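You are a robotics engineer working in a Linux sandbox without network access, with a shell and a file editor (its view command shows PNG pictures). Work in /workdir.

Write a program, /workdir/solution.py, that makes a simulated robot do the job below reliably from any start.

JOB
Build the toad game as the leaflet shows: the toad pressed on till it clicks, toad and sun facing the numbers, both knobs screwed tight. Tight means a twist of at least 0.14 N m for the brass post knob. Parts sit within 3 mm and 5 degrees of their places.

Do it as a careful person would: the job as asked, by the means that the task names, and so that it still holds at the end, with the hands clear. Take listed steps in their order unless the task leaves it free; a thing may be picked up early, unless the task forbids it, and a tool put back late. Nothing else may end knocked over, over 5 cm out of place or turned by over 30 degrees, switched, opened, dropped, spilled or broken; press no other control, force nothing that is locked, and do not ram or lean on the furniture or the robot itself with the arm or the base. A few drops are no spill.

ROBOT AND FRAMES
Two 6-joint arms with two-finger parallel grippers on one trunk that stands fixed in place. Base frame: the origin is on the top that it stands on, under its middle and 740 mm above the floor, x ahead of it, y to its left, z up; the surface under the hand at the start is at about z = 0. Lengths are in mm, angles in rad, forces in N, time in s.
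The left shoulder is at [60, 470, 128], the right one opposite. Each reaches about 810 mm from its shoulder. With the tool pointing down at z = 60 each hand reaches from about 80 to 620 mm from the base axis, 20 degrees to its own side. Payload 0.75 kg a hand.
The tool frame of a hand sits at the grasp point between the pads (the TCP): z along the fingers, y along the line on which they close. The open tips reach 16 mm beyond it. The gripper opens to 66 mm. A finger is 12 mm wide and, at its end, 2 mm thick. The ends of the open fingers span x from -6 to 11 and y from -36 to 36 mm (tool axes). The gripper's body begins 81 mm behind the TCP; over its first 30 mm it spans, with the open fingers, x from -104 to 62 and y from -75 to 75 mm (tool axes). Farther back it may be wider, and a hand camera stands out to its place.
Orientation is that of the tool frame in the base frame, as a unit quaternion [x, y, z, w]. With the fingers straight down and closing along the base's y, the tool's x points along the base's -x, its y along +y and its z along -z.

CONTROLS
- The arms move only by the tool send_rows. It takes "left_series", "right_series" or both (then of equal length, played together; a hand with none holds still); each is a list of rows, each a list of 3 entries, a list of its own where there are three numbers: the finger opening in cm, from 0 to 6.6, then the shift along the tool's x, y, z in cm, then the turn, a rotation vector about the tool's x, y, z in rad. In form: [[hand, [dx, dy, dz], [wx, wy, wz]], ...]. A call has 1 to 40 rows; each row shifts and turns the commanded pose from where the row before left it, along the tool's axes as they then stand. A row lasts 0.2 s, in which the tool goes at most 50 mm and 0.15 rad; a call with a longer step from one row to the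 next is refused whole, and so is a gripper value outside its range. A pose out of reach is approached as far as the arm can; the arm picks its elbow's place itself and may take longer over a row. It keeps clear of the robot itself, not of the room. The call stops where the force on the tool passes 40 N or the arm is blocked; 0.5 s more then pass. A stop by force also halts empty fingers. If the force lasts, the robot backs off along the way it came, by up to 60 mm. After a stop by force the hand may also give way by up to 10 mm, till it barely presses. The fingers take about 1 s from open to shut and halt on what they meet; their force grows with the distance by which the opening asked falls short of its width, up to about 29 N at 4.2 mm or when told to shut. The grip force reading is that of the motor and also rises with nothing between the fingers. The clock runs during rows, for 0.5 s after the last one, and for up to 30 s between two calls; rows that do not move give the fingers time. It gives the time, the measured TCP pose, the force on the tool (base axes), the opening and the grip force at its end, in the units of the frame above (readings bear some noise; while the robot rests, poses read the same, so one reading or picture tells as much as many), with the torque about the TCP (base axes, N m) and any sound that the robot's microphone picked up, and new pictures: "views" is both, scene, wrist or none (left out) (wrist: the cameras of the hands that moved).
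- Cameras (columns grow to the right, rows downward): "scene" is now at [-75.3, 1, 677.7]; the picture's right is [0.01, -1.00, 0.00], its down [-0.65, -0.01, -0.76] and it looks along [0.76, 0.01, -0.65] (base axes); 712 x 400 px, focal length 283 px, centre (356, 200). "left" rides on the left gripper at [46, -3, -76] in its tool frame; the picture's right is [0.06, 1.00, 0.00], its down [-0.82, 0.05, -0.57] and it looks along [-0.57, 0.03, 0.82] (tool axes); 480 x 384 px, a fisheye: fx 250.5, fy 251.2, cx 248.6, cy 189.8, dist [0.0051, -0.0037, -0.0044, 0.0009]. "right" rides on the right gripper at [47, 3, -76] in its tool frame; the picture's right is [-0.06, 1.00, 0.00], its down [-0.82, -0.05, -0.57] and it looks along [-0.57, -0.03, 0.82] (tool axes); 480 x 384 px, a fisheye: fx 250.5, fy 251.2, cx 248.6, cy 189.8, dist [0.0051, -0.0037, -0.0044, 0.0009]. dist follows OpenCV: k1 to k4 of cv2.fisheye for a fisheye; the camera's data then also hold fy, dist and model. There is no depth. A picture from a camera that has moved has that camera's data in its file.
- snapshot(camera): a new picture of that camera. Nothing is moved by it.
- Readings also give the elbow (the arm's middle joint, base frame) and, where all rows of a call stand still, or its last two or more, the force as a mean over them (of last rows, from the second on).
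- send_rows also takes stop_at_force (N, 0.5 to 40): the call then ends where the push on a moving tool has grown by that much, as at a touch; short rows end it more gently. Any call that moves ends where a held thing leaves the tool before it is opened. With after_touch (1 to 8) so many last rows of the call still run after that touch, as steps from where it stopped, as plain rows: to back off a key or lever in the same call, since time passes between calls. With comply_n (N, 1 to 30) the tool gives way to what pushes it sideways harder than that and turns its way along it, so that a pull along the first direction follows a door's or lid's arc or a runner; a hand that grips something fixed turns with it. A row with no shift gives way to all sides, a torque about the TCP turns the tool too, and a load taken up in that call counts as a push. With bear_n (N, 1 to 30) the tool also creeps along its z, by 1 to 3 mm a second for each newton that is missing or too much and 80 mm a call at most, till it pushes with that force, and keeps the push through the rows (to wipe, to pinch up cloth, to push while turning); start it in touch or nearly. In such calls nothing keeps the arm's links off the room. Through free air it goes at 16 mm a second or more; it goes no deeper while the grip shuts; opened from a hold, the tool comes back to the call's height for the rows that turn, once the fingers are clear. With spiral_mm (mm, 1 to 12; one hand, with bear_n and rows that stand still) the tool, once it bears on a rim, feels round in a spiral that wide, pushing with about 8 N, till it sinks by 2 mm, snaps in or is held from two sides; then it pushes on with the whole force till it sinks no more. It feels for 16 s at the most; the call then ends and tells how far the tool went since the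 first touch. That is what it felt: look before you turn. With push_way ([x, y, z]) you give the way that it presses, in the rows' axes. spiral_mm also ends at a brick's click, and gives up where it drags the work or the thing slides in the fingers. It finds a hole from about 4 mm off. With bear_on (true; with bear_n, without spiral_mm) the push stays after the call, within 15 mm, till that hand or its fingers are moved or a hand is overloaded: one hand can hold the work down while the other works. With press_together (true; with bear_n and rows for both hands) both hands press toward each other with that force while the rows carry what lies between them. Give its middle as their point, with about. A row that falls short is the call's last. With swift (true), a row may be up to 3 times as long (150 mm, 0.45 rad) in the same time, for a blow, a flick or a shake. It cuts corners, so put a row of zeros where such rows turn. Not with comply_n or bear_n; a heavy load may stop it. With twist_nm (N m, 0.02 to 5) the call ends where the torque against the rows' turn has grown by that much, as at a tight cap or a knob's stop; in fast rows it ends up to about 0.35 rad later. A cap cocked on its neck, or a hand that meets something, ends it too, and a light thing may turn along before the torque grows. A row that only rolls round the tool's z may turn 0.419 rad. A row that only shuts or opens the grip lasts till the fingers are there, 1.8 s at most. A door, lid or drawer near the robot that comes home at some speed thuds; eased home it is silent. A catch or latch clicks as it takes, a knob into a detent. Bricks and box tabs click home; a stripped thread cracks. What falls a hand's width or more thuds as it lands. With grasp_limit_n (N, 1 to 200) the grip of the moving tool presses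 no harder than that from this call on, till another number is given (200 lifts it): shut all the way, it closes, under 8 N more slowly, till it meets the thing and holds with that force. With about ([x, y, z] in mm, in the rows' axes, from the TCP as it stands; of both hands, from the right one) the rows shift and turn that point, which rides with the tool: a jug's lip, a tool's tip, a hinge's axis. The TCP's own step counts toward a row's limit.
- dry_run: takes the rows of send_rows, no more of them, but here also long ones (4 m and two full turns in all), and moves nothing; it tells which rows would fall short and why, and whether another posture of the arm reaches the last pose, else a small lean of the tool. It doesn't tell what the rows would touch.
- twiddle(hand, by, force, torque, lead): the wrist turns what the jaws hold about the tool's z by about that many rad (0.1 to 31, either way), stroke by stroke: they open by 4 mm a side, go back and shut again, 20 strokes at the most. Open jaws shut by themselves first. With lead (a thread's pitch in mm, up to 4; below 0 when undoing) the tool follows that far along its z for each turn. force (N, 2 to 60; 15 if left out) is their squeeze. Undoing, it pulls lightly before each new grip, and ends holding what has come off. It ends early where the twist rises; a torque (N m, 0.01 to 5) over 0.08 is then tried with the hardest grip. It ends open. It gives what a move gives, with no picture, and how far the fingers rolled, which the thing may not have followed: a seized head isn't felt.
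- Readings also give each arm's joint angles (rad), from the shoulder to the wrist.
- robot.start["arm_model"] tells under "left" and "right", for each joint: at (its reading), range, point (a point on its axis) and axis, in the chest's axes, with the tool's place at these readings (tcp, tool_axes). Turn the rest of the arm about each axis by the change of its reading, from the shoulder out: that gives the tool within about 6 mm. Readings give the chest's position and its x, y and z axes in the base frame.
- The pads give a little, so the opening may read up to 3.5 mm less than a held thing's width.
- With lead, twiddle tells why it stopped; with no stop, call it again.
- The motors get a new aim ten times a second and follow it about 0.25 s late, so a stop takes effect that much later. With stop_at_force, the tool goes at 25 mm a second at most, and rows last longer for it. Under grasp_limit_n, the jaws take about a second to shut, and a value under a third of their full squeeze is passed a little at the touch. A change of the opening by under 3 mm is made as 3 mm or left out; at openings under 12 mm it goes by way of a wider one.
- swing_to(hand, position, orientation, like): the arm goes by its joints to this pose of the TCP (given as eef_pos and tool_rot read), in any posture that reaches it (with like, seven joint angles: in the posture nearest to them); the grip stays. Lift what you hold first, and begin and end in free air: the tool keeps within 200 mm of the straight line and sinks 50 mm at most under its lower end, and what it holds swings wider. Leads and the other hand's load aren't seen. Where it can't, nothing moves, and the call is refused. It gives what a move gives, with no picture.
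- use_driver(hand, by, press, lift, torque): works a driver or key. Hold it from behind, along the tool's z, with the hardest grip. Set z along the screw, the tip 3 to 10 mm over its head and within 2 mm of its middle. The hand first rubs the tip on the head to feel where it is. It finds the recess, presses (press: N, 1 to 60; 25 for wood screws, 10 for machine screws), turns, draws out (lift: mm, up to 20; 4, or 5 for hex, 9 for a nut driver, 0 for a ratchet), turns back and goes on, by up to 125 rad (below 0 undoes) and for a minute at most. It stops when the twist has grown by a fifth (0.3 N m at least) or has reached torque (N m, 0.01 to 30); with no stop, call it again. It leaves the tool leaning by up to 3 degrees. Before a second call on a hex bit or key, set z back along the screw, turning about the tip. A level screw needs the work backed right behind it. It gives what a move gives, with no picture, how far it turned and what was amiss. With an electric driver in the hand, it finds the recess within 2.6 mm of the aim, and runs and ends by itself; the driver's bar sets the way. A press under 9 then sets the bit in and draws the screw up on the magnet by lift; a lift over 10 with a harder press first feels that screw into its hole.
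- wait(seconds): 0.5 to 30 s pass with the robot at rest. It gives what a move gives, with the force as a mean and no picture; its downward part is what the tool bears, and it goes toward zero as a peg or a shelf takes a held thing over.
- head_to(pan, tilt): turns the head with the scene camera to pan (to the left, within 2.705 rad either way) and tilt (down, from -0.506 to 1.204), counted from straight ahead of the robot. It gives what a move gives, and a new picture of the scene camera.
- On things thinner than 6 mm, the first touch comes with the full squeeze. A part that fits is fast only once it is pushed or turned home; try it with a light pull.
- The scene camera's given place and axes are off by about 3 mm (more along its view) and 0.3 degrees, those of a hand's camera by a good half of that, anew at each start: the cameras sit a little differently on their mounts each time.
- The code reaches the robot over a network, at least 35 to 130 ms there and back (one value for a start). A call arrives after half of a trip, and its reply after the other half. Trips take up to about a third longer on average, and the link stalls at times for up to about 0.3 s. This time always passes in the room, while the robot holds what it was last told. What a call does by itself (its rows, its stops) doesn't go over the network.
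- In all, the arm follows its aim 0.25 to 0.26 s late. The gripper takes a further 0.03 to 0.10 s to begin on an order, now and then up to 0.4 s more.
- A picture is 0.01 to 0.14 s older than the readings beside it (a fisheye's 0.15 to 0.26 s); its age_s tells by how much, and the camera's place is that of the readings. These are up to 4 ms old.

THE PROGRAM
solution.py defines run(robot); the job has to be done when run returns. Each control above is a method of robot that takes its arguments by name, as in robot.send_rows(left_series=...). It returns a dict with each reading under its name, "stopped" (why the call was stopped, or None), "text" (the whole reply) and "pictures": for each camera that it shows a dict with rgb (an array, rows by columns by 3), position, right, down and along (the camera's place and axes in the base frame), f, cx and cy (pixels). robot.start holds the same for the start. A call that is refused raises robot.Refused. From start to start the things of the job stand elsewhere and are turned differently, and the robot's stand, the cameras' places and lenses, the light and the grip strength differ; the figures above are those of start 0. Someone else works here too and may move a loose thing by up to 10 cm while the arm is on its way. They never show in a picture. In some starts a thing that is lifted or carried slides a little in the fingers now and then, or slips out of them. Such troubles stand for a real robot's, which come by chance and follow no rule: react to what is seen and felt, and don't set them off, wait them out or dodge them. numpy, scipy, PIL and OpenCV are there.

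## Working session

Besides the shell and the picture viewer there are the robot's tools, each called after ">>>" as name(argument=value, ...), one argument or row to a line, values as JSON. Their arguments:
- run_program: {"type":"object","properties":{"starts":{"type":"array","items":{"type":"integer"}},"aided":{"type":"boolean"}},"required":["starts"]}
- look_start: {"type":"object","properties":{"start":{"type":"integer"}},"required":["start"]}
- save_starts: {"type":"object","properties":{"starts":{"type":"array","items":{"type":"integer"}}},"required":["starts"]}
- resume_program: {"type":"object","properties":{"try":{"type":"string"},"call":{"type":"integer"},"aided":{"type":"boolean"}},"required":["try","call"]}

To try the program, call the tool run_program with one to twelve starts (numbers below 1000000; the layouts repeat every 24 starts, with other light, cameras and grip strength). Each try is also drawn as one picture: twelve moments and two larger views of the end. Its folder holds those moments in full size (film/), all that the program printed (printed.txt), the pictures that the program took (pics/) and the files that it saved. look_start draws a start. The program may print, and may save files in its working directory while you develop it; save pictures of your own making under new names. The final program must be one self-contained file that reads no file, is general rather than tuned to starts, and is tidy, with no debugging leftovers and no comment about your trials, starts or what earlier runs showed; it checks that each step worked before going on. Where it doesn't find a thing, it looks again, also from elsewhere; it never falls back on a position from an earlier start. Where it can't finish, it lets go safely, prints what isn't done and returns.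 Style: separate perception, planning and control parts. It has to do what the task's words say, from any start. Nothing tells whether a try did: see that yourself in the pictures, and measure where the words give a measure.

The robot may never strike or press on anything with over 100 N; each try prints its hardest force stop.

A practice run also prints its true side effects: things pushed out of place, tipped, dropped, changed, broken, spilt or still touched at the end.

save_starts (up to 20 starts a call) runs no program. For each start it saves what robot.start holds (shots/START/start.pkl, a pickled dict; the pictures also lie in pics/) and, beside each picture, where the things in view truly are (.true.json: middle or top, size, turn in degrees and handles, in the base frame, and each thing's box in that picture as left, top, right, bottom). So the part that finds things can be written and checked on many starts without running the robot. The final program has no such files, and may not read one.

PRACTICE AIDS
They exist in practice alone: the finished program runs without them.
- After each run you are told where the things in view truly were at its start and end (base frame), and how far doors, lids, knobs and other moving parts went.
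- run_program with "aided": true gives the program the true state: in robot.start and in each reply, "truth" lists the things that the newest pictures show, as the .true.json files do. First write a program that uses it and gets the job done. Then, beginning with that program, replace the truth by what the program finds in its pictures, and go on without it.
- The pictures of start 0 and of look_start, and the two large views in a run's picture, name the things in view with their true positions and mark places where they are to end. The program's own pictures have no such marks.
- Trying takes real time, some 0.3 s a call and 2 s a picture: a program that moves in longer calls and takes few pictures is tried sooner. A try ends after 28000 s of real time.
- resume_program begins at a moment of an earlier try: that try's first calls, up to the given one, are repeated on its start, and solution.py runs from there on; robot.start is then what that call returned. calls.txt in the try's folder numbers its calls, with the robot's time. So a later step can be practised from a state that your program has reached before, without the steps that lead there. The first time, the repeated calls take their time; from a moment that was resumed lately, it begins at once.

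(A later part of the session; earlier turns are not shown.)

```bash
cd /workdir; cat src/i_skills.py
```

```text
# =============================================================================
# CONTROL: skills, which join planning, motion and looking
# =============================================================================
class Skills:
    """The moves that all skills build on."""

    def __init__(self, station, planner):
        self.station, self.planner, self.scene, self.arms = station, planner, station.scene, station.arms

    def travel(self, arm, goal, make_room=True):
        """Takes an arm to a posture by a free path; the other arm is parked if it is in the way."""
        if arm.adrift:
            self.station.recentre(arm)
        path = self.planner.path(arm, goal)
        if path is None and make_room:
            self.park(self.planner.other(arm))
            path = self.planner.path(arm, goal)
        if path is None:
            raise Trouble(f"the {arm.side} arm finds no free path")
        if self.station.follow({arm: np.vstack([joint_line(a, b) for a, b in zip(path, path[1:])])}):
            raise Trouble(f"the {arm.side} arm was stopped on its way")

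    def park(self, arm):
        rest = arm.linkage.joints(shift(300, arm.linkage.shoulder[1], 240) @ turn(EY, math.pi))
        if joint_distance(rest, arm.posture) > 30:
            self.travel(arm, rest, make_room=False)

    def glide_to(self, arm, T, pace=16.0):
        if self.station.follow({arm: self.station.line(arm, T)}, pace):
            raise Trouble(f"the {arm.side} hand met something")

    def open_wide(self, arm):
        """Takes the fingers of an empty hand out of its camera's way."""
        if arm.load is None and arm.asked < OPEN and self.planner.obstacles(arm).clearance(Figure(arm.linkage, OPEN), arm.posture)[0] > 4:
            self.station.set_fingers([arm], OPEN)

    def let_go(self, arm, spot=None):
        """Opens a hand and draws it back; its load stays on a spot, or with the other hand."""
        thing, arm.load = arm.load, None
        if spot is not None:
            thing.pass_to(spot.base, LEANING)
        self.station.relax(arm)
        self.station.set_fingers([arm], min(max(arm.asked, arm.opening + 14 * (arm.asked == 0)), OPEN))
        self.glide_to(arm, arm.T @ shift(z=-BACK_OFF))

    def withdraw(self, arm):
        """Takes a hand out from among the things, after something has gone wrong."""
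        if arm.load is not None:
            self.station.relax(arm)
            if self.planner.obstacles().clearance(arm.figure(), arm.posture)[0] < 8:
                self.glide_to(arm, moved(arm.T, self.planner.rise(arm) * EZ), pace=8.0)
        elif arm.asked == 0 or self.planner.obstacles(arm).clearance(arm.figure(), arm.posture)[0] < 12:
            self.let_go(arm)


class Scout(Skills):
    """Finds the things."""
    HEAD_TILT = 0.93

    def survey(self):
        """Finds the large things, learns the robot's own errors from them, and looks for the small ones; returns all parts."""
        views = self.calibrate(self.overview())
        parts = self.scene.all("deck", *RACKS)
        for kinds in (("toad", "wheel", "knob", "knob"), ("bridge", "bridge")):
            area, things = HAUNTS[kinds[0]], [Thing(kind) for kind in kinds]
            near = [view for view in views if view.shows_well(self.scene.spots(*area, 20)).mean() > 0.2]
            for thing in self.seek(things, area, near):
                thing.put(shift(*np.mean(area, axis=1)))
            parts += things
        return parts

    def overview(self):
        """Finds the large things in a view of the scene camera; if that fails, with the arms aside and the head turned otherwise."""
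        for pan, tilt in ((0.0, 0.0), (0.0, -0.08), (0.12, 0.05), (-0.12, 0.05)):
            self.station.order("head_to", pan=pan, tilt=self.HEAD_TILT + tilt)
            view = self.station.look()
            try:
                self.scene.find_large_things(view)
                return view
            except Trouble as trouble:
                print(f"Trouble: {trouble}.")
            for arm in self.arms:
                self.travel(arm, arm.linkage.joints(shift(250, arm.linkage.shoulder[1], 340) @ turn(EY, math.pi)))
        raise Trouble("the large things were not found")

    def calibrate(self, overview):
        """Finds the errors of the joint readings and of the cameras' places from views of the large things."""
        views, cabinet = [overview], self.scene.one("cabinet")
        loose = {thing.link: FLAT for thing in self.scene.all(*FURNITURE)}
        loose[overview.chain[1]] = (4.0, 0.4)
        for arm, tray in zip(self.arms, self.scene.all("board tray") + self.scene.all("deck")):
            loose.update({link: (1e-3, 3 * axis + 1e-4) for link, axis in zip(arm.errors, JOINT_AXES)})
            loose[arm.mount] = (1.8, 0.2)
            visited = []
            for landmark in (cabinet, cabinet, cabinet, tray, tray):
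                visited.append(self.planner.viewpoint(arm, [landmark], (250, 300), 48, unlike=visited, tries=12))
                self.travel(arm, visited[-1])
                view = self.station.look(arm)
                view.free = {arm.drift: (arm.DRIFT_MM, arm.DRIFT_DEG)}
                arm.drift.set(np.eye(4))
                if self.scene.orient(view, landmark, arm.drift, 9 if len(visited) < 4 else 5) > 0.6:
                    views.append(view)
                    if landmark is cabinet:
                        self.scene.locate(cabinet, views[1:], combos(cabinet.T, turns(EZ, 180)), SETTLED, keep=2)
                    self.scene.refine(views, COARSE_FIT[2:], loose)
            if sum(arm.mount in view.chain for view in views) < 3:
                raise Trouble(f"the {arm.side} hand's camera does not show the things as expected")
        self.station.head.set(overview.chain[1].T)
        return views

    def seek(self, things, area, views=(), fallen=False, looks=4):
        """Looks over an area, from more and more places, till some things are found; returns those that are not."""
        views, missing, unseen = list(views), list(things), self.scene.spots(*area, 20)
        for _ in range(looks):
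            for view in views:
                unseen = unseen[~view.shows_well(unseen)]
            unseen = unseen if len(unseen) > 5 else self.scene.spots(*area, 20)
            arm = self.arms[int(unseen[:, 1].mean() < 0)]
            posture = self.planner.outlook(arm, unseen)
            if posture is None or not missing:
                break
            self.open_wide(arm)
            self.travel(arm, posture)
            views.append(self.station.look(arm))
            self.scene.refine(views[-1:], COARSE_FIT)
            missing = [thing for thing in missing if not self.scene.search(thing, views, self.scene.spots(*area, 5), fallen)]
        return missing

    def find_again(self, thing):
        """Looks for a lost thing round the place where it was last, and then all over the table."""
        near = np.clip(thing.middle[:2, None] + (-130, 130), TABLE[:, :1], TABLE[:, 1:])
        tiles = itertools.product(*(zip(cuts, cuts[1:]) for cuts in (np.linspace(*TABLE[0], 3), np.linspace(*TABLE[1], 5))))
        areas = [near, *sorted(tiles, key=lambda tile: norm(np.mean(tile, axis=1) - thing.middle[:2]))]
        for k, area in enumerate(areas):
            if not self.seek([thing], area, [] if thing.kind in SMALL else [self.station.look()], True, 2 if k else 4):
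                return
        raise Trouble(f"the {thing.kind} was not found")

    def check_table(self):
        """Makes sure that the large things stand where they are thought to, and finds those again that do not."""
        def doubtful(view):
            self.scene.refine([view], COARSE_FIT)
            return [thing for thing in self.scene.all(*FURNITURE, "leaflet") if self.scene.evidence([view], thing)[0] < 0.5]

        if doubtful(self.station.look()):
            for arm in self.arms:
                self.park(arm)
            view = self.station.look()
            for thing in doubtful(view):
                if not self.scene.find_near(thing, view) and thing.kind == "cabinet":
                    raise Trouble("the cabinet was lost from sight")


class Hauler(Skills):
    """Slides the cabinet over the table."""

    def drag(self, track, grips):
        """Slides the cabinet along a track by two of its posts."""
        station, cabinet = self.station, self.scene.one("cabinet")
        hands = list(zip(self.arms, grips))
        station.set_fingers(self.arms, POST_OPENING)
        for arm, grip in hands:
            self.travel(arm, arm.posture_for(moved(cabinet.T @ grip, POST_RISE * EZ)))
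        views = [station.look(arm) for arm in self.arms]
        self.scene.refine(views, COARSE_FIT)
        if self.scene.evidence(views, cabinet)[0] < 0.55:
            return
        for rise in (POST_RISE / 2 + 8, 0):
            if station.follow({arm: np.linspace(arm.posture, arm.posture_for(moved(cabinet.T @ grip, rise * EZ)), 8) for arm, grip in hands}, 12):
                raise Trouble("a hand met the cabinet")
        station.set_fingers(self.arms, 0)
        if all(17 < arm.opening < 30 for arm in self.arms):
            holds = [inv(track[0]) @ arm.linkage.tool(arm.posture) for arm in self.arms]
            station.follow({arm: arm.linkage.joints(track @ hold, limited=False) for arm, hold in zip(self.arms, holds)}, 16, free=False)
            ends = [arm.linkage.tool(arm.posture) @ inv(hold) for arm, hold in zip(self.arms, holds)]
            middle = blend(*ends, 0.5)
            cabinet.put(flat(*middle[:2, 3], yaw_of(middle)))
        station.set_fingers(self.arms, POST_OPENING)
        station.follow({arm: np.linspace(arm.posture, arm.posture_for(moved(arm.T, POST_RISE * EZ)), 8) for arm in self.arms}, 16)

    def place_cabinet(self, goal):
        """Slides the cabinet to a pose, in as many pulls as that takes."""
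        cabinet = self.scene.one("cabinet")
        for _ in range(7):
            distance, angle = gap_between(cabinet.T, goal)
            if distance < 9 and angle < 4 * DEG:
                return
            self.drag(*self.planner.next_pull(goal))
            view = self.station.look()
            if not self.scene.find_near(cabinet, view):
                raise Trouble("the cabinet was lost from sight")
            self.scene.refine([view], COARSE_FIT, {thing.link: FLAT for thing in self.scene.all(*FURNITURE)})
        raise Trouble("the cabinet did not come to its place")


class Fitter(Skills):
    """Takes the parts and builds them in."""

    def check_sight(self, thing, views):
        """Fits a thing, and what is round it, to new views; it must show about where it is thought to be."""
        self.scene.refine(views, COARSE_FIT)
        if thing.held and self.scene.evidence(views, thing)[0] < 0.75:
            self.scene.find_in_hand(thing, views)
            self.scene.refine(views)
        edges, colours = self.scene.evidence(views, thing)
        return edges > 0.5 and edges + 0.5 * colours > 0.72

    def miss(self, thing, what):
        """The trouble with a thing that was not there to be taken; one that lies about counts as lost."""
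        if not thing.held:
            self.scene.forget(thing)
        return Trouble(f"the {thing.kind} {what}")

    def take(self, thing, hold):
        """Closes a hand on a thing, looking at it twice on the way in."""
        arm, grasp, station, views = hold.arm, hold.grasp, self.station, []
        station.set_fingers([arm], grasp.gape)
        self.travel(arm, arm.posture_for(thing.T @ grasp.pose @ shift(z=-BACK_OFF)))
        for back in (22, 0):
            views.append(station.look(arm))
            if not self.check_sight(thing, views) or not self.scene.evidence(views[-1:], thing)[0] > 0.4:
                raise self.miss(thing, "is not where it was")
            station.settle(arm, thing.T @ grasp.pose @ shift(z=-back), tolerance=1.5 if back else 0.8, tries=1 if back else 3)
        station.set_fingers([arm], 0)
        if not 0.7 * grasp.width - 1.2 < arm.opening < grasp.width + 7:
            station.set_fingers([arm], max(grasp.gape, min(arm.opening + 8, OPEN)))
            self.let_go(arm)
            raise self.miss(thing, "was not gripped")
        aside = (arm.T @ shift(y=apply(inv(arm.T) @ thing.T @ grasp.pose, PAD)[1]))[:3, 3] - arm.T[:3, 3]
        thing.put(moved(thing.T, -aside))
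        thing.pass_to(Grip(arm), FAST)
        arm.load = thing

    def lift(self, arm):
        """Raises a hand straight up, till what it holds is clear of everything."""
        self.glide_to(arm, moved(arm.T, self.planner.rise(arm) * EZ))
        self.check_sight(arm.load, [self.station.look(arm)])

    def lower(self, thing, T, pace=4.0):
        """Lets a held thing down slowly, to where it may touch."""
        arm = thing.carrier.arm
        thing.carrier.renew()
        if self.station.follow({arm: self.station.line(arm, T)}, pace, free=False):
            raise Trouble(f"the {thing.kind} was stopped on its way down")

    def rest(self, thing, ground):
        """Sets a held thing down."""
        arm = thing.carrier.arm
        self.travel(arm, arm.posture_for(ground.tool(thing, LIFT)))
        self.check_sight(thing, [self.station.look(arm)])
        self.station.settle(arm, ground.tool(thing, 8), tolerance=1.5, tries=2)
        self.lower(thing, ground.tool(thing, -2.5))
        self.let_go(arm, ground)
        thing.put(flat(*thing.T[:2, 3], yaw_of(thing.T), ground.T[2, 3]))
        self.scene.set_down(thing)

    def hand_over(self, thing, T, taker):
        giver = thing.carrier.arm
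        self.travel(giver, giver.posture_for(T @ inv(thing.in_hand)))
        self.take(thing, taker)
        self.let_go(giver)

    def observe(self, thing, spot, height, count=2):
        """Views of a held thing over its place: through its own hand's camera, and through the other's from so many sides."""
        arm = thing.carrier.arm
        watcher, views = self.planner.other(arm), [self.station.look(arm)]
        self.check_sight(thing, views)
        self.open_wide(watcher)
        for _ in range(count):
            known = sum(edge_information(view, thing) for view in views)
            posture = self.planner.watch_post(watcher, thing, apply(spot.T, height * EZ), [arm.posture_for(spot.tool(thing, 0))], known)
            if posture is not None:
                self.travel(watcher, posture, make_room=False)
                views.append(self.station.look(watcher))
                self.scene.refine(views, COARSE_FIT)
        if not self.check_sight(thing, views):
            raise Trouble(f"the {thing.kind} has shifted in the hand")
        if self.scene.evidence(views, spot.base)[0] < 0.45:
            raise Trouble(f"the {spot.base.kind} is not where it was")
        return views

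    def watch(self, thing, earlier=()):
        """Looks through both hands' cameras, and fits what shows to these and to earlier views; returns the views that hold."""
        views = [self.station.look(arm) for arm in self.arms]
        self.scene.refine([*earlier, *views], COARSE_FIT[1:])
        if not thing.held or self.scene.evidence(views, thing)[0] > 0.48:
            return [*earlier, *views]
        if not self.check_sight(thing, views):
            raise Trouble(f"the {thing.kind} has shifted in the hand")
        return views

    def aim(self, thing, spot, height, views, aside):
        """Brings a held thing to a height over its place, as the cameras see it; returns the views so far."""
        for _ in range(3):
            self.station.settle(thing.carrier.arm, spot.tool(thing, height, aside), tolerance=0.6, tries=3)
            views = self.watch(thing, views)
            if np.abs(spot.misses(thing)[:, :2] - aside[:2]).max() < 0.9:
                break
        return views

    def pass_lip(self, thing, spot, lip, views):
        """Lowers a held thing past a height at which it may catch; where it does, it is raised and aimed anew."""
        arm = thing.carrier.arm
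        for aside in np.vstack([np.zeros((2, 3)), np.c_[ring(0.9, 6), np.zeros(6)][[0, 3, 1, 4, 2, 5]]]):
            views = self.aim(thing, spot, lip + 3, views, aside)
            self.lower(thing, spot.tool(thing, lip - 7, aside))
            views = self.watch(thing)
            if spot.misses(thing)[:, 2].max() < lip - 3.5:
                return views
            self.glide_to(arm, spot.tool(thing, lip + 6), pace=8.0)
        raise Trouble(f"the {thing.kind} does not go in")

    def insert(self, thing, spot, lips):
        """Brings a held thing into its place, past the heights at which it may catch."""
        arm = thing.carrier.arm
        self.travel(arm, arm.posture_for(spot.tool(thing, lips[0] + 15)))
        views = self.observe(thing, spot, lips[0] + 5)
        for lip in lips:
            views = self.pass_lip(thing, spot, lip, views)
        self.lower(thing, spot.tool(thing, 3.0 if thing.kind == "knob" else -2.5), pace=6.0)

    def check_seat(self, thing, spot):
        """Looks whether a part that was let go sits in its place; it is then taken as built in."""
        views = self.watch(thing)
        self.scene.locate(thing, views, np.array([thing.T, spot.T]), LEANING, keep=2)
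        if not self.check_sight(thing, views):
            raise self.miss(thing, "is not where it was let go")
        if not spot.seats(thing):
            raise Trouble(f"the {thing.kind} does not sit in its place")
        thing.pin(Spot(spot.base, thing.T) if thing.kind == "wheel" else spot)

    def fetch(self, thing, step, place):
        """Gets a part, by whatever legs that takes, into a hand that can put it into a place; returns that as a spot."""
        base, last_way = self.scene.one(step.base), None
        for _ in range(12):
            route = Router(self.planner, thing, base.T @ place, step.lips[0]).route(last_way)
            if not thing.held:
                self.take(thing, route.hold)
                self.lift(route.hold.arm)
                continue
            if route.way == "fit":
                return Spot(base, route.target)
            if route.way == "rest":
                self.rest(thing, Spot(self.scene.ground(route.target[None, :3, 3])[1][0], route.target))
            else:
                self.hand_over(thing, route.target, route.taker)
            last_way = route.way
        raise Trouble(f"the {thing.kind} did not get into a hand that can fit it")


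class Fastener(Skills):
    """Presses the toad on and screws the knobs down."""
    KNOB_GAPE, KNOB_GRIP_Z, THREAD_Z, TIGHT_NM = 38.0, 20.5, 6.0, 0.21

    def clicked(self):
        return any(word in self.station.sounds for word in ("snap", "click"))

    def press_toad(self, toad):
        """Presses on the toad's back with the fingertips till it clicks."""
        station = self.station
        arm, tool = self.planner.press_post(toad)
        station.set_fingers([arm], 24)
        self.travel(arm, arm.posture_for(toad.T @ shift(z=30) @ tool))
        self.scene.refine([station.look(arm)], COARSE_FIT)
        station.settle(arm, toad.T @ tool, tolerance=1.0)
        station.bear(arm, 30)
        for depth in (26, 34, 42):
            if not self.clicked():
                station.relax(arm)
                station.follow({arm: station.line(arm, moved(arm.T, -depth * EZ))}, 3.0, free=False)
        station.relax(arm)
        station.set_fingers([arm], 40)
        self.glide_to(arm, moved(arm.T, 35 * EZ))
        if not self.clicked():
            raise Trouble("the toad did not click")

    @staticmethod
    def thread(knob, spot, height):
        """Takes a knob as standing on its stud, at a height."""
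        knob.pass_to(spot.base, THREADED)
        knob.put(spot.T @ shift(z=height))

    def start_knob(self, knob, spot):
        """Gives a knob, which is held on its stud, a first turn about the stud, and opens the hand."""
        arm = knob.carrier.arm
        angles = np.linspace(0, min(self.planner.roll_room(arm, knob, self.KNOB_GAPE)[1], 1.6), 12)
        axis = inv(arm.T) @ spot.T
        self.station.play({arm: arm.commanded @ axis @ turn(EZ, -angles[1:]) @ inv(axis)}, twist_nm=0.12)
        arm.load = None
        self.thread(knob, spot, self.THREAD_Z)
        self.station.relax(arm)
        self.station.set_fingers([arm], self.KNOB_GAPE)

    def tighten(self, arm):
        """Turns on in small steps; returns whether the twist rose to that of a tight knob, and stayed there."""
        self.station.relax(arm)
        readings = 0
        for _ in range(10):
            self.station.roll(arm, 0.03, 0.03)
            readings = readings + 1 if arm.twist > self.TIGHT_NM else 0
            if readings == 2:
                return True
        return False

    def stroke(self, arm, knob, spot, gently):
        """Turns the open hand back, grips a knob anew and turns it on; returns whether it became tight."""
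        station = self.station
        station.roll(arm, -self.planner.roll_room(arm, knob, self.KNOB_GAPE)[0], 0.41)
        views = [station.look(arm)]
        self.scene.refine(views, COARSE_FIT)
        if self.scene.evidence(views, knob)[0] < 0.4:
            self.scene.forget(knob)
            raise Trouble("the knob is not on its stud")
        height, down = spot.misses(knob)[0, 2], turn(EY, math.pi)
        station.settle(arm, knob.T @ flat(0, 0, yaw_of(inv(knob.T) @ arm.T @ down), self.KNOB_GRIP_Z) @ down, tolerance=1.2, tries=2)
        station.set_fingers([arm], 0)
        if not 20 < arm.opening < 30:
            raise Trouble("the knob was not gripped")
        station.relax(arm)
        if height > self.THREAD_Z - 0.5:
            station.play({arm: [arm.commanded @ shift(z=3)]})
        room = self.planner.roll_room(arm, knob, self.KNOB_GAPE)[1] - 0.3
        stopped = station.roll(arm, *((0.4, 0.04) if gently else (room, 0.3 if height > 3 else 0.15)), twist_nm=0.12)
        tight = bool(stopped) and self.tighten(arm)
        station.relax(arm)
        station.set_fingers([arm], self.KNOB_GAPE)
        return tight and height < 2.8

    def screw(self, knob, spot):
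        """Screws a knob that stands on its stud down, till it has proved tight in two grips running."""
        arm = self.arms[int(spot.T[1, 3] < self.scene.one("cabinet").T[1, 3])]
        self.park(self.planner.other(arm))
        if norm(apply(inv(knob.T), arm.T[:3, 3]) - self.KNOB_GRIP_Z * EZ) > 15:
            tools = combos(knob.T, shift(z=self.KNOB_GRIP_Z + BACK_OFF), turns(EZ, 30), turn(EY, math.pi))
            tool = tools[np.nanargmin(np.abs(arm.linkage.joints(tools)[:, 5]))]
            self.station.set_fingers([arm], self.KNOB_GAPE)
            self.travel(arm, arm.posture_for(tool))
            self.scene.refine([self.station.look(arm)], COARSE_FIT)
            self.glide_to(arm, tool @ shift(z=BACK_OFF - 6))
        tight = False
        for _ in range(14):
            was_tight, tight = tight, self.stroke(arm, knob, spot, gently=tight)
            if was_tight and tight:
                knob.pin(spot)
                return self.let_go(arm)
        raise Trouble("the knob did not become tight")
```

>>> resume_program(
  try="037_start97",
  call=774,
  aided=true,
)

```text
start 97: the program ran to its end; ended at 1598 s after 359 calls; force stops 0; side effects: none; picture: runs/038_start97/film.png
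truly, at the start (base frame, mm): toad game cabinet middle [514.0, -56.0, 59.0], turned -85.0 degrees; cream sun board middle [398.0, 255.0, 58.0], turned 90.0 degrees; red side board middle [444.0, 255.0, 32.0], turned 90.0 degrees; red side board middle [490.0, 255.0, 32.0], turned 90.0 degrees; pale divider middle [536.0, 255.0, 28.0], turned 90.0 degrees; pale divider middle [582.0, 255.0, 28.0], turned 90.0 degrees; green deck middle [470.0, -345.0, 40.0], turned 90.0 degrees; yellow paddle wheel middle [641.0, -325.0, 16.0], turned 19.0 degrees; chrome bridge middle [635.0, 195.0, 23.0], turned 90.0 degrees; chrome bridge middle [688.0, 287.0, 18.0], turned 79.0 degrees; brass toad middle [619.0, -263.0, 34.0], turned 90.0 degrees; brass post knob middle [590.0, -445.0, 14.0], turned 90.0 degrees; brass post knob middle [511.0, -503.0, 9.0], turned -95.0 degrees; toad game leaflet middle [194.0, -53.0, 133.0], turned 83.0 degrees; grey parts tray middle [520.0, 255.0, 10.0], turned 90.0 degrees; grey parts tray middle [520.0, -345.0, 12.0], turned 90.0 degrees
truly, at the end (base frame, mm): toad game cabinet middle [435.0, -56.0, 59.0], turned 85.0 degrees; cream sun board middle [336.0, -47.0, 119.0], turned 85.0 degrees; red side board middle [446.0, 66.0, 93.0], turned 175.0 degrees; red side board middle [424.0, -177.0, 93.0], turned -5.0 degrees; green deck middle [436.0, -55.0, 75.0], turned 85.0 degrees; yellow paddle wheel middle [481.0, -60.0, 84.0], turned 85.0 degrees; chrome bridge middle [487.0, 11.0, 84.0], turned 85.0 degrees; chrome bridge middle [474.0, -129.0, 84.0], turned -95.0 degrees; brass toad middle [409.0, -53.0, 95.0], turned 86.0 degrees; brass post knob middle [346.0, 77.0, 115.0], turned 122.0 degrees; brass post knob middle [324.0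, -171.0, 115.0], turned -175.0 degrees; grey parts tray middle [528.0, -362.0, 12.0], turned 93.0 degrees; grey parts tray middle [519.0, 255.0, 10.0], turned 90.0 degrees
[1133] open {} calls 1133 t 1598 real 2388
```

```bash
cd /workdir; cat /tmp/all.txt | tail -30; ls runs/038_start97 | head -30; grep -n -iE "trouble|Stopped" runs/038_start97/log.txt | head -20; wc -l runs/038_start97/log.txt
```

```text
0 [430.  11.] divi:L divi:L divi:Rh deck:R knob:R knob:L toad:R whee:R brid:L brid:L sun :L side:L side:L side:Rh knob:R knob:L | calls 597 pics 200 t 925 cpu 47 
1 [430. -45.] divi:L divi:L divi:Rh deck:R knob:R knob:L toad:R whee:R brid:L brid:L brid:R sun :L side:L side:L side:Rh knob:R knob:L | calls 643 pics 210 t 1021 cpu 54 
2 [470. -43.] divi:L divi:L divi:Rh deck:R knob:R knob:L knob:L toad:R whee:R brid:L brid:L brid:R sun :L side:L side:L side:Rh knob:L knob:R room2.7 | calls 649 pics 211 t 1059 cpu 81 
3 [430. -44.] divi:L divi:L divi:Rh deck:R knob:R knob:L toad:R whee:R brid:L brid:L brid:R sun :L side:L side:L side:Rh knob:R knob:L | calls 618 pics 204 t 975 cpu 59 
4 [440.  55.] divi:L divi:L deck:R knob:R knob:L toad:R whee:R whee:L brid:L brid:L sun :L side:L side:L side:Rh knob:L knob:R | calls 632 pics 208 t 1018 cpu 70 
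5 [430.  56.] divi:L divi:L deck:R knob:R knob:L toad:R whee:R brid:L brid:L sun :L side:L side:L side:Rh knob:L knob:R room2.5 | calls 591 pics 198 t 934 cpu 60 
6 [430.  60.] divi:L divi:L deck:R knob:R knob:L toad:R whee:R whee:L brid:L brid:L sun :L side:L side:L side:Rh knob:L knob:R | calls 621 pics 205 t 1004 cpu 63 
7 [430.  12.] divi:L divi:L deck:R knob:R knob:L toad:R whee:R brid:L brid:L sun :L side:L side:L side:Rh knob:L knob:R | calls 603 pics 201 t 968 cpu 42 
8 [430. -45.] divi:L divi:L divi:Rh deck:R knob:R knob:L knob:L toad:R whee:R brid:L brid:L brid:R sun :L side:L side:L side:Rh knob:L | calls 531 pics 188 t 843 cpu 56 
9 [430.  69.] divi:L divi:L deck:R knob:R knob:L toad:R toad:L whee:R whee:L brid:L brid:L sun :L side:L side:L side:Rh knob:L knob:R | calls 637 pics 209 t 1030 cpu 58 
10 [430.  50.] divi:L divi:L deck:R knob:R knob:L toad:R whee:R brid:L brid:L sun :L side:L side:L side:Rh knob:L room2.5 knob:R | calls 604 pics 201 t 969 cpu 50 
11 [430.  12.] divi:L divi:L divi:Rh deck:R knob:R knob:L toad:R whee:R brid:L brid:L sun :L side:L side:L side:Rh knob:R knob:L | calls 586 pics 197 t 922 cpu 40 
12 [430.   6.] divi:L divi:L divi:Rh deck:R knob:R knob:L toad:R toad:R whee:R brid:L brid:L sun :L side:L side:L side:Rh knob:R knob:L | calls 617 pics 204 t 993 cpu 57 
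13 [430. -44.] divi:L divi:L divi:Rh deck:R knob:R knob:L knob:L toad:R whee:R brid:L brid:L brid:R sun :L side:L side:L side:Rh knob:L knob:R | calls 646 pics 211 t 1014 cpu 87 
14 [430. -43.] divi:L divi:L divi:Rh deck:R knob:R knob:L knob:L toad:R whee:R brid:L brid:L brid:R sun :L side:L side:L side:Rh knob:R knob:L room2.4 | calls 646 pics 211 t 1034 cpu 85 
15 [430.  54.] divi:L divi:L deck:R knob:R knob:L toad:R whee:R whee:L brid:L brid:L sun :L side:L side:L side:Rh knob:L knob:R | calls 620 pics 205 t 993 cpu 63 
16 [430.  76.] divi:L divi:L deck:R knob:R knob:L toad:R whee:R whee:L brid:L brid:L sun :L side:L side:L side:Rh knob:L room2.6 knob:R | calls 616 pics 205 t 974 cpu 61 
17 [430. -50.] divi:L divi:L divi:Rh deck:R knob:R knob:L knob:L toad:R whee:R brid:L brid:L brid:R sun :L side:L side:L side:Rh knob:R knob:L room2.3 | calls 650 pics 211 t 1041 cpu 84 
18 [430.  40.] divi:L divi:L deck:R knob:R knob:L toad:R whee:R brid:L brid:L sun :L side:L side:L side:Rh knob:L knob:R | calls 592 pics 198 t 961 cpu 44 
19 [430. -42.] divi:L divi:L divi:Rh deck:R knob:R knob:L toad:R brid:L brid:L brid:R sun :L side:L side:L side:Rh knob:L knob:R | calls 604 pics 194 t 976 cpu 58 
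20 [430.  -4.] divi:L divi:L deck:R knob:R knob:L toad:R whee:R brid:L brid:L sun :L side:L side:L side:Rh knob:R knob:L room2.4 | calls 604 pics 201 t 982 cpu 38 
21 [430.  13.] divi:L divi:L deck:R knob:R knob:L toad:R whee:R brid:L brid:L sun :L side:L side:L side:Rh knob:L knob:R | calls 597 pics 201 t 941 cpu 40 
22 [430. -45.] divi:L divi:L divi:Rh deck:R knob:R knob:L toad:R whee:R brid:L brid:L brid:R sun :L side:L side:L side:Rh knob:R knob:L room2.5 | calls 614 pics 204 t 946 cpu 47 
23 [430. -42.] divi:L divi:L divi:Rh deck:R knob:R knob:L toad:R whee:R brid:L brid:L brid:R sun :L side:L side:L side:Rh knob:R knob:L room2.4 | calls 629 pics 207 t 986 cpu 52 
c1132.pkl
c774.pkl
c836.pkl
c982.pkl
calls.txt
film
film.png
log.txt
pics
printed.txt
solution.py
v1001.pkl
v1001.png
v1005.pkl
v1005.png
v1008.pkl
v1008.png
v1013.pkl
v1013.png
v1015.pkl
v1015.png
v1020.pkl
v1020.png
v1022.pkl
v1022.png
v1025.pkl
v1025.png
v1027.pkl
v1027.png
v1035.pkl
129:[958 1370 1948] REPLY send_rows stopped in row 15 (right hand): the torque grew by the amount asked; the commanded pose is now the measured one | ["right joints allow a turn about the tool's z of: [3.665, -2.443]", 'stopped in row 15 (right hand): the torque grew by the amount asked; the commanded pose is now the measured one']
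135:[973 1384 1978] REPLY send_rows stopped in row 3 (right hand): the torque grew by the amount asked; the commanded pose is now the measured one | ["right joints allow a turn about the tool's z of: [5.585, -0.349]", 'stopped in row 3 (right hand): the torque grew by the amount asked; the commanded pose is now the measured one']
216:[1110 1573 2348] REPLY send_rows stopped in row 26 (left hand): the torque grew by the amount asked; the commanded pose is now the measured one | ["left joints allow a turn about the tool's z of: [1.92, -4.014]", 'stopped in row 26 (left hand): the torque grew by the amount asked; the commanded pose is now the measured one']
222:[1124 1587 2373] REPLY send_rows stopped in row 3 (left hand): the torque grew by the amount asked; the commanded pose is now the measured one | ["left joints allow a turn about the tool's z of: [5.585, -0.349]", 'stopped in row 3 (left hand): the torque grew by the amount asked; the commanded pose is now the measured one']
229 runs/038_start97/log.txt
```

View /workdir/runs/038_start97/film.png

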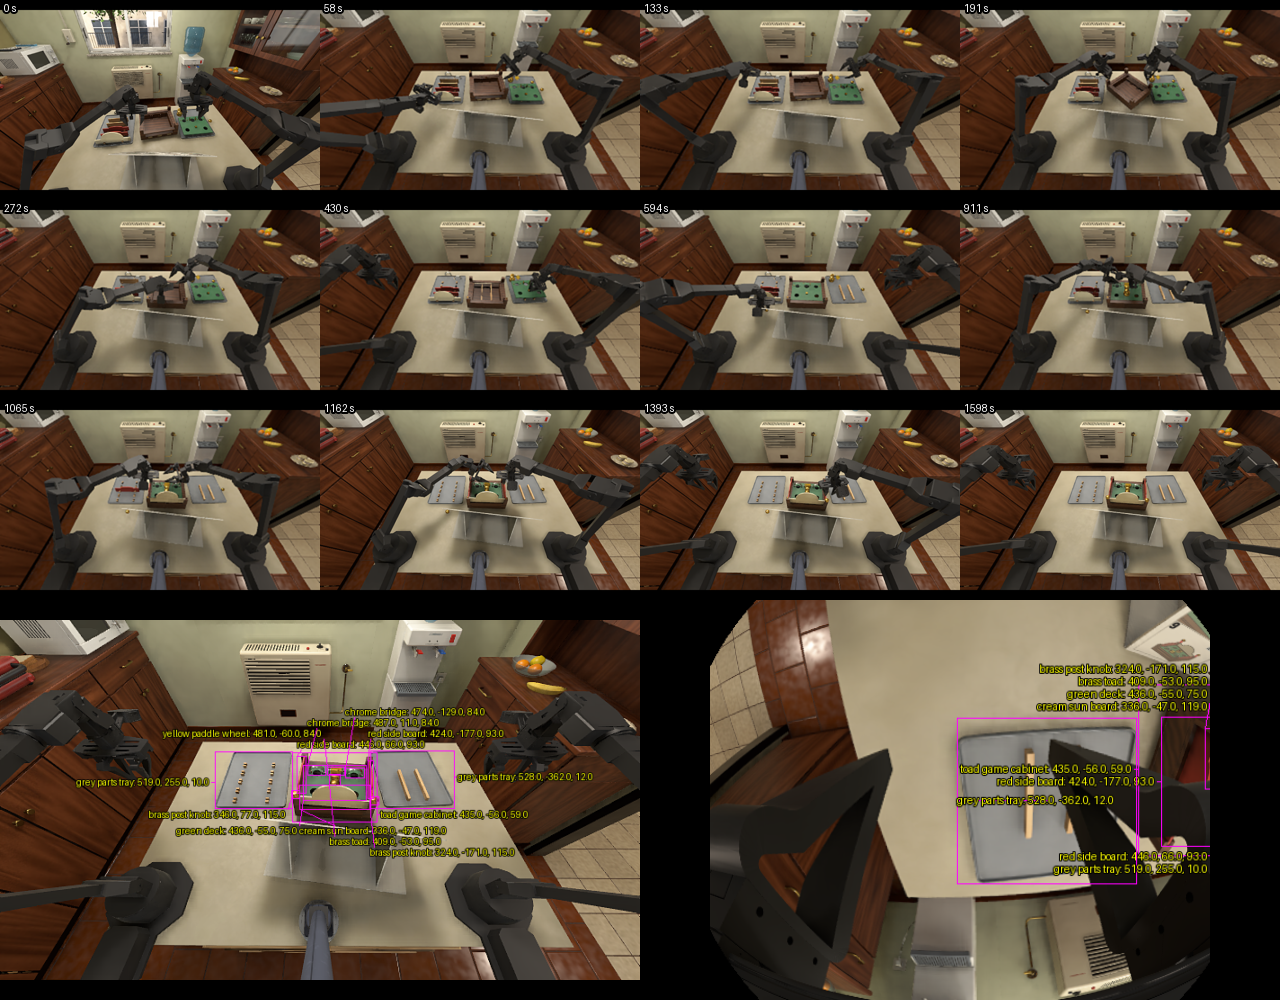

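```bash
cd /workdir; cut -c1-190 runs/038_start97/log.txt | sed -n 1,135p
```

```text
[774 1065 1328] ===== build_in side board
[774 1065 1328] CHECKPOINT
[775 1065 1330] table [('cabinet', 0.91), ('deck tray', 0.95), ('leaflet', 0.71), ('board tray', 0.92)]
[775 1065 1330] ROUTE side board left hand over 9.8 pad[76  0 28] lean30 w6 (399.6 -90.6 174.8 | -20.8 -0.4 85.5) pad[ 0  0 42] lean15 w6
[780 1079 1342] sight side board True [0.92 1.  ] (481.3 256.4 5.0 | -0.0 0.0 90.1) 
[783 1082 1346] sight side board True [0.94 1.  ] (480.9 255.9 5.0 | 0.0 0.0 90.0) 
[787 1086 1351] fingers 0 [4.9]
[790 1088 1356] sight side board True [0.91 1.  ] (481.7 257.1 29.4 | -0.4 -2.2 89.1) 
[790 1088 1356] ROUTE side board left hand over 8.5 pad[78  0 28] lean32 w5 (399.6 -90.6 174.8 | -20.8 -0.4 85.5) pad[ 0  0 42] lean15 w6
[796 1104 1379] sight side board True [0.92 0.85] (397.3 -91.5 175.2 | -20.3 1.7 84.6) 
[799 1107 1385] sight side board True [0.9  0.75] (397.1 -90.0 177.5 | -20.3 2.4 84.4) 
[803 1112 1391] fingers 0 [5.1]
[806 1115 1397] ROUTE side board right fit 0.6 pad[ 0  0 43] lean15 w5 (432.3 -169.8 66.0 | 0.0 0.0 -1.9) None
[807 1124 1409]     send_rows [ 418.12 -350.15  401.1 ] [  769.2  -322.5  1713.4 -1060.4  1161.5 -1508.7]
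[808 1128 1415]     send_rows [ 425.4  -169.13  171.53] [  781.    291.4  1395.8  -235.8  1255.6 -2317.7]
[809 1129 1417]     wait [ 424.89 -168.7   171.48] [  781.3   293.3  1392.6  -232.6  1260.1 -2316.8]
[810 1129 1418]     pic [ 425.34 -169.65  171.51] [  777.9   293.4  1391.8  -229.5  1262.1 -2321.9]
[810 1129 1418] sight side board True [0.86 0.65] (431.2 -169.0 123.1 | -0.0 0.5 -1.9) 
[811 1131 1420]     send_rows [ 425.82 -168.02  172.56] [  781.3   293.7  1391.6  -232.6  1260.7 -2316.9]
[812 1134 1425]     send_rows [ 425.92 -167.92  172.26] [  781.3   294.3  1391.7  -232.6  1260.  -2316.8]
[813 1135 1426]     wait [ 425.93 -167.83  172.26] [  781.4   294.6  1391.3  -232.7  1260.1 -2316.6]
[815 1137 1430]     send_rows [ 426.38 -167.71  172.11] [  781.6   294.8  1390.9  -232.7  1260.3 -2316.5]
[816 1138 1432]     wait [ 426.38 -167.71  172.11] [  781.6   294.8  1390.9  -232.7  1260.3 -2316.5]
[817 1138 1435] in hand (-0.54 -0.95 -0.70 | 0.53 -0.05 0.02)
[817 1138 1436] sight side board True [0.8  0.86] (432.1 -170.7 122.8 | -1.2 0.3 -1.5) 
[817 1138 1436] observed 3 x 0.0..0.0 y 0.1..0.7 z 56.3..57.4 (0.97 -0.35 -1.20 | -1.45 0.64 -0.56) [0.84 0.77]
[818 1142 1443]     send_rows [ 426.47 -168.68  155.85] [  776.3   292.9  1448.2  -221.   1192.6 -2304.9]
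[819 1143 1445]     send_rows [ 427.85 -170.11  156.19] [  775.5   292.9  1448.1  -229.6  1192.7 -2305.4]
[820 1144 1446]     send_rows [ 427.15 -170.99  156.58] [  773.3   285.9  1457.2  -225.3  1185.6 -2307.8]
[821 1145 1448]     wait [ 426.85 -170.89  156.67] [  773.3   284.4  1459.   -223.9  1183.8 -2307.9]
[823 1146 1450]     wait [ 426.75 -170.99  156.77] [  773.4   284.   1459.3  -224.1  1184.2 -2305.8]
[824 1146 1451]     pic [ 427.04 -171.82  157.05] [  770.5   284.2  1457.5  -220.8  1187.7 -2312.5]
[824 1146 1453] in hand (-0.26 0.01 -0.76 | -0.01 -0.05 -0.04)
[824 1146 1454] sight side board True [0.81 0.85] (432.8 -171.1 107.7 | 0.6 -0.3 -1.9) 
[824 1146 1454] watch x 0.3..0.3 y -1.1..-0.9 z 41.3..41.4 | x 0.4..0.4 y 0.4..0.5 z 41.2..42.3 [0.81 0.85]
[824 1146 1454]     fit [ 427.49 -171.79  156.8 ] grip (1.27 -1.67 -2.12 | -0.86 1.13 -0.49) cab (436.4 -49.6 0.0 | 0.0 -0.0 88.1)
[825 1151 1461]     send_rows [ 427.81 -170.9   149.51] [  773.2   296.3  1463.8  -226.1  1177.5 -2304.9]
[825 1151 1461] lowered (0.71 -0.80 -1.26 | 0.17 0.16 0.14) [0.4 0.5 2.6]
[826 1152 1463]     wait [ 427.71 -171.01  149.21] [  773.8   296.9  1463.9  -227.7  1178.5 -2303.8]
[828 1153 1466]     wait [ 427.81 -170.99  148.83] [  772.9   298.1  1463.1  -225.8  1179.  -2307.3]
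[829 1153 1467]     pic [ 428.22 -171.62  149.16] [  770.4   299.1  1460.   -223.1  1183.2 -2311.5]
[829 1153 1467] watch x 0.5..0.5 y 0.8..1.1 z 34.1..34.7 | x 0.6..0.7 y -0.4..-0.2 z 34.0..35.2 [0.8  0.82]
[829 1153 1467]     fit [ 428.18 -171.63  149.37] grip (1.51 -1.38 -2.40 | -0.79 0.91 -0.33) cab (436.6 -49.4 -0.0 | 0.0 -0.0 88.0)
[830 1156 1474]     send_rows [ 427.95 -170.82  115.36] [  774.6   324.2  1540.6  -238.9  1074.  -2282.2]
[830 1156 1474] lowered (1.42 -0.43 -2.85 | 0.13 0.11 0.15) [-1.2 -0.7  4.4]
[830 1156 1474] INSERTED side board x 0.8..0.8 y 0.4..0.7 z 0.4..0.8
[836 1160 1484] watch x 0.8..0.8 y 0.4..0.7 z 0.4..0.8 | x 0.2..0.2 y -1.1..-0.3 z -0.5..-0.1 [0.93 0.98]
[836 1160 1485] sight side board True [0.93 0.98] (432.6 -172.2 65.7 | -0.4 0.1 -2.1) x 0.2..0.2 y -1.1..-0.3 z -0.5..-0.0
[836 1160 1485]   true cabinet [444.0, -50.0, 59.0] 88.0 0 [0.0, 117.0] believed (436.4 -49.5 -0.0 | 0.0 -0.0 88.1) [436. -50.  58.]
[836 1160 1485]   true side board [449.0, 71.0, 93.0] 178.0 0 [66.0, 120.0] believed (440.5 72.5 66.0 | -0.0 0.1 178.2) [440.  72.  93.]
[836 1160 1485]   true side board [439.0, -172.0, 93.0] -2.0 0 [66.0, 120.0] believed (432.4 -171.5 66.0 | 0.0 0.0 -1.9) [ 432. -171.   93.]
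[836 1160 1485] ===== build_in knob
[836 1160 1485] CHECKPOINT
[837 1160 1488] table [('cabinet', 0.9), ('deck tray', 0.93), ('leaflet', 0.69), ('board tray', 0.93)]
[837 1160 1501] ROUTE knob right rest 28.6 pad[ 1 -3 13] lean30 w25 (442.5 2.5 66.0 | 0.0 0.0 -105.0) None
[837 1160 1501] ROUTE knob right fit 1.6 pad[ 1 -3 12] lean0 w25 (331.0 -169.5 106.0 | -0.0 -0.0 28.0) None
[837 1160 1502] ROUTE knob left fit 2.3 pad[ 3  2 12] lean0 w25 (339.8 79.6 106.0 | 0.0 -0.0 -32.0) None
[837 1160 1515] ROUTE knob left rest 28.9 pad[-2  2 13] lean30 w25 (442.5 2.5 66.0 | 0.0 0.0 105.0) None
[837 1160 1515] ROUTE knob right fit 1.6 pad[ 1 -3 12] lean0 w25 (331.0 -169.5 106.0 | -0.0 -0.0 28.0) None
[841 1196 1544] sight knob True [0.84 0.88] (503.2 -508.7 2.8 | 0.5 -0.5 -0.8) 
[844 1198 1548] sight knob True [0.8  0.93] (503.5 -508.7 2.4 | 1.1 -1.3 -0.7) 
[848 1203 1552] fingers 0 [24.1]
[851 1205 1557] sight knob True [0.84 0.92] (500.9 -509.3 23.8 | -0.7 -1.4 -1.1) 
[851 1205 1558] ROUTE knob right fit 0.5 pad[ 1 -5 12] lean2 w24 (328.5 -166.6 106.0 | 0.0 0.0 -78.2) None
[852 1210 1565]     send_rows [ 327.39 -166.24  152.78] [ 872.   165.5 1616.   -61.7 1297.1  372.6]
[853 1211 1567]     wait [ 327.39 -166.34  152.38] [ 871.8  165.6 1617.4  -61.7 1295.7  372.5]
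[854 1211 1568]     pic [ 326.99 -166.4   151.92] [ 872.   163.8 1621.4  -60.8 1291.7  369.9]
[854 1211 1568] sight knob True [0.79 0.97] (328.7 -165.0 135.4 | -0.2 0.1 -77.8) 
[855 1213 1572]     send_rows [ 327.2  -165.98  154.36] [ 872.4  165.9 1619.3  -61.8 1293.5  373.2]
[856 1214 1573]     wait [ 327.2  -166.07  154.18] [ 872.4  167.5 1617.6  -62.2 1296.3  373.3]
[858 1216 1578]     send_rows [ 327.88 -167.27  154.02] [ 872.6  167.6 1618.6  -62.3 1295.3  373.5]
[859 1217 1579]     wait [ 327.88 -167.37  153.82] [ 872.5  167.4 1619.5  -62.3 1294.6  373.4]
[860 1217 1583] in hand (-0.44 0.86 -0.53 | 0.38 1.20 -0.06)
[860 1217 1584] sight knob True [0.65 0.93] (329.4 -165.8 136.1 | -0.4 0.7 -77.4) 
[860 1217 1584] observed 3 x -4.5..-4.4 y -0.7..-0.6 z 30.1..30.1 (-0.94 0.31 -0.47 | 0.31 2.12 -0.50) [0.8 0.7]
[861 1222 1590]     send_rows [ 331.08 -170.42  138.79] [ 866.9  178.9 1657.4  -74.9 1245.7  366.2]
[862 1223 1592]     send_rows [ 329.36 -171.64  138.35] [ 868.7  171.7 1668.8  -76.2 1239.8  364.4]
[863 1223 1594]     send_rows [ 329.76 -171.53  139.15] [ 868.1  172.1 1665.5  -76.1 1242.7  363.6]
[864 1224 1596]     wait [ 330.47 -170.41  140.68] [ 868.   175.9 1654.9  -74.7 1251.   362.5]
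[866 1226 1599]     wait [ 330.57 -170.31  140.78] [ 868.   176.3 1654.1  -74.7 1251.5  362.4]
[867 1226 1600]     pic [ 330.15 -170.66  140.7 ] [ 868.   174.1 1657.4  -74.4 1249.4  362.1]
[867 1226 1601] watch x 0.4..0.4 y 0.3..0.3 z 14.9..14.9 | x -0.1..0.1 y 1.1..1.1 z 15.0..15.0 [0.73 0.94]
[867 1226 1601]     fit [ 330.04 -170.42  140.24] grip (-1.11 0.08 0.53 | 1.55 2.55 -0.51) cab (435.8 -48.4 0.0 | -0.0 -0.0 88.2)
[868 1228 1605]     send_rows [ 329.06 -171.32  140.12] [ 861.6  163.  1673.1  -60.1 1233.4  353.1]
[869 1229 1606]     wait [ 328.97 -171.29  139.75] [ 859.6  162.7 1674.7  -55.3 1231.3  349.8]
[871 1230 1609]     wait [ 328.87 -171.39  139.85] [ 859.6  162.2 1675.1  -55.3 1231.5  349.8]
[872 1230 1610]     pic [ 328.62 -171.4   139.63] [ 860.1  160.1 1678.6  -55.5 1227.2  349.4]
[872 1230 1611] watch x 0.3..0.4 y -0.0..-0.0 z 14.8..14.8 | x 0.5..0.7 y -0.3..-0.3 z 13.8..13.9 [0.76 0.95]
[872 1230 1611]     fit [ 328.58 -171.44  139.72] grip (-1.30 -0.01 1.11 | 2.73 2.95 -0.66) cab (435.7 -48.2 0.0 | 0.0 -0.0 88.2)
[873 1233 1618]     send_rows [ 329.21 -171.02  133.88] [ 852.8  161.9 1696.8  -40.6 1197.8  339.6]
[873 1233 1618] lowered (-0.53 -0.03 -3.01 | 0.11 0.05 -0.17) [-1.4  0.2 12.1]
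[874 1234 1621]     wait [ 329.21 -171.02  133.88] [ 852.8  161.9 1696.8  -40.6 1197.8  339.6]
[876 1235 1625]     wait [ 329.21 -171.02  133.88] [ 852.8  161.9 1696.8  -40.6 1197.8  339.6]
[877 1235 1626]     pic [ 328.82 -171.24  133.8 ] [ 852.4  159.4 1700.5  -38.9 1194.6  337.1]
[877 1235 1627] watch x 0.0..0.1 y 0.4..0.4 z 8.0..8.0 | x -0.1..-0.1 y 0.5..0.5 z 6.6..6.6 [0.8  0.96]
[877 1235 1627]     fit [ 329.48 -171.64  133.04] grip (-1.61 0.08 1.65 | 2.91 3.22 -0.70) cab (436.1 -48.7 0.0 | 0.0 0.0 88.3)
[878 1237 1632]     send_rows [ 329.7  -171.57  133.22] [ 851.6  152.6 1709.6  -37.9 1180.4  339.9]
[878 1237 1632] lowered (-0.96 0.16 -3.79 | 0.04 -0.41 -0.20) [3.5 5.3 3.4]
[878 1237 1632] INSERTED knob x -0.3..-0.2 y 0.8..0.9 z 6.9..6.9
[888 1253 1659] fingers 0 [24.6]
[893 1261 1679] stroke False 6.4 False
[893 1261 1679]   true knob [338.0, -172.0, 120.0] 168.0 0 [111.0, 130.0] believed (329.2 -170.2 112.4 | -0.0 0.0 -77.1) [ 329. -170.  122.]
[893 1261 1679]   true knob [302.0, 224.0, 9.0] 157.0 0 [0.0, 19.0] believed (293.1 226.0 0.0 | 0.0 -0.0 60.0) [293. 226.   9.]
[898 1267 1688] fingers 0 [24.5]
[903 1276 1716] stroke False 5.6 False
[903 1276 1716]   true knob [338.0, -172.0, 120.0] -105.0 0 [110.0, 129.0] believed (329.3 -170.1 111.6 | -0.0 0.0 -77.1) [ 329. -170.  121.]
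[903 1276 1716]   true knob [302.0, 224.0, 9.0] 157.0 0 [0.0, 19.0] believed (293.1 226.0 0.0 | 0.0 -0.0 60.0) [293. 226.   9.]
[908 1282 1724] fingers 0 [25.4]
[912 1288 1746] stroke False 4.7 False
[912 1288 1746]   true knob [333.0, -171.0, 119.0] -13.0 0 [110.0, 128.0] believed (329.2 -170.1 110.7 | -0.0 0.0 -77.1) [ 329. -170.  120.]
[912 1288 1746]   true knob [302.0, 224.0, 9.0] 157.0 0 [0.0, 19.0] believed (293.1 226.0 0.0 | 0.0 -0.0 60.0) [293. 226.   9.]
[917 1295 1754] fingers 0 [24.4]
[921 1303 1782] stroke False 4.0 False
[921 1303 1782]   true knob [332.0, -170.0, 118.0] 71.0 0 [109.0, 127.0] believed (324.6 -169.6 110.0 | -0.0 0.0 -77.9) [ 325. -170.  119.]
[921 1303 1782]   true knob [302.0, 224.0, 9.0] 157.0 0 [0.0, 19.0] believed (293.1 226.0 0.0 | 0.0 -0.0 60.0) [293. 226.   9.]
[926 1309 1790] fingers 0 [25.6]
[930 1319 1820] stroke False 3.2 False
[930 1319 1820]   true knob [330.0, -170.0, 117.0] 155.0 0 [108.0, 127.0] believed (323.3 -168.8 109.2 | -0.0 0.0 -78.2) [ 323. -169.  118.]
[930 1319 1820]   true knob [302.0, 224.0, 9.0] 157.0 0 [0.0, 19.0] believed (293.1 226.0 0.0 | 0.0 -0.0 60.0) [293. 226.   9.]
[936 1326 1829] fingers 0 [25.8]
[940 1340 1875] stroke False 2.4 False
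[940 1340 1875]   true knob [327.0, -171.0, 117.0] -120.0 0 [107.0, 126.0] believed (321.8 -168.6 108.4 | -0.0 0.0 -78.5) [ 322. -169.  118.]
[940 1340 1875]   true knob [302.0, 224.0, 9.0] 157.0 0 [0.0, 19.0] believed (293.1 226.0 0.0 | 0.0 -0.0 60.0) [293. 226.   9.]
[946 1347 1884] fingers 0 [25.8]
[950 1358 1920] stroke False 1.5 False
[950 1358 1920]   true knob [327.0, -171.0, 116.0] -40.0 0 [107.0, 125.0] believed (318.7 -169.3 107.5 | -0.0 0.0 -79.0) [ 319. -169.  117.]
[950 1358 1920]   true knob [302.0, 224.0, 9.0] 157.0 0 [0.0, 19.0] believed (293.1 226.0 0.0 | 0.0 -0.0 60.0) [293. 226.   9.]
[956 1365 1930] fingers 0 [24.4]
[958 1370 1948] REPLY send_rows stopped in row 15 (right hand): the torque grew by the amount asked; the commanded pose is now the measured one | ["right joints allow a turn about the tool's
[963 1374 1960] tighten True 0.21
[965 1376 1965] stroke True 0.7 False
[965 1376 1965]   true knob [323.0, -170.0, 115.0] -169.0 0 [106.0, 125.0] believed (318.6 -169.4 106.7 | -0.0 0.0 -79.0) [ 319. -169.  116.]
[965 1376 1965]   true knob [302.0, 224.0, 9.0] 157.0 0 [0.0, 19.0] believed (293.1 226.0 0.0 | 0.0 -0.0 60.0) [293. 226.   9.]
[971 1382 1973] fingers 0 [25.8]
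[973 1384 1978] REPLY send_rows stopped in row 3 (right hand): the torque grew by the amount asked; the commanded pose is now the measured one | ["right joints allow a turn about the tool's 
```

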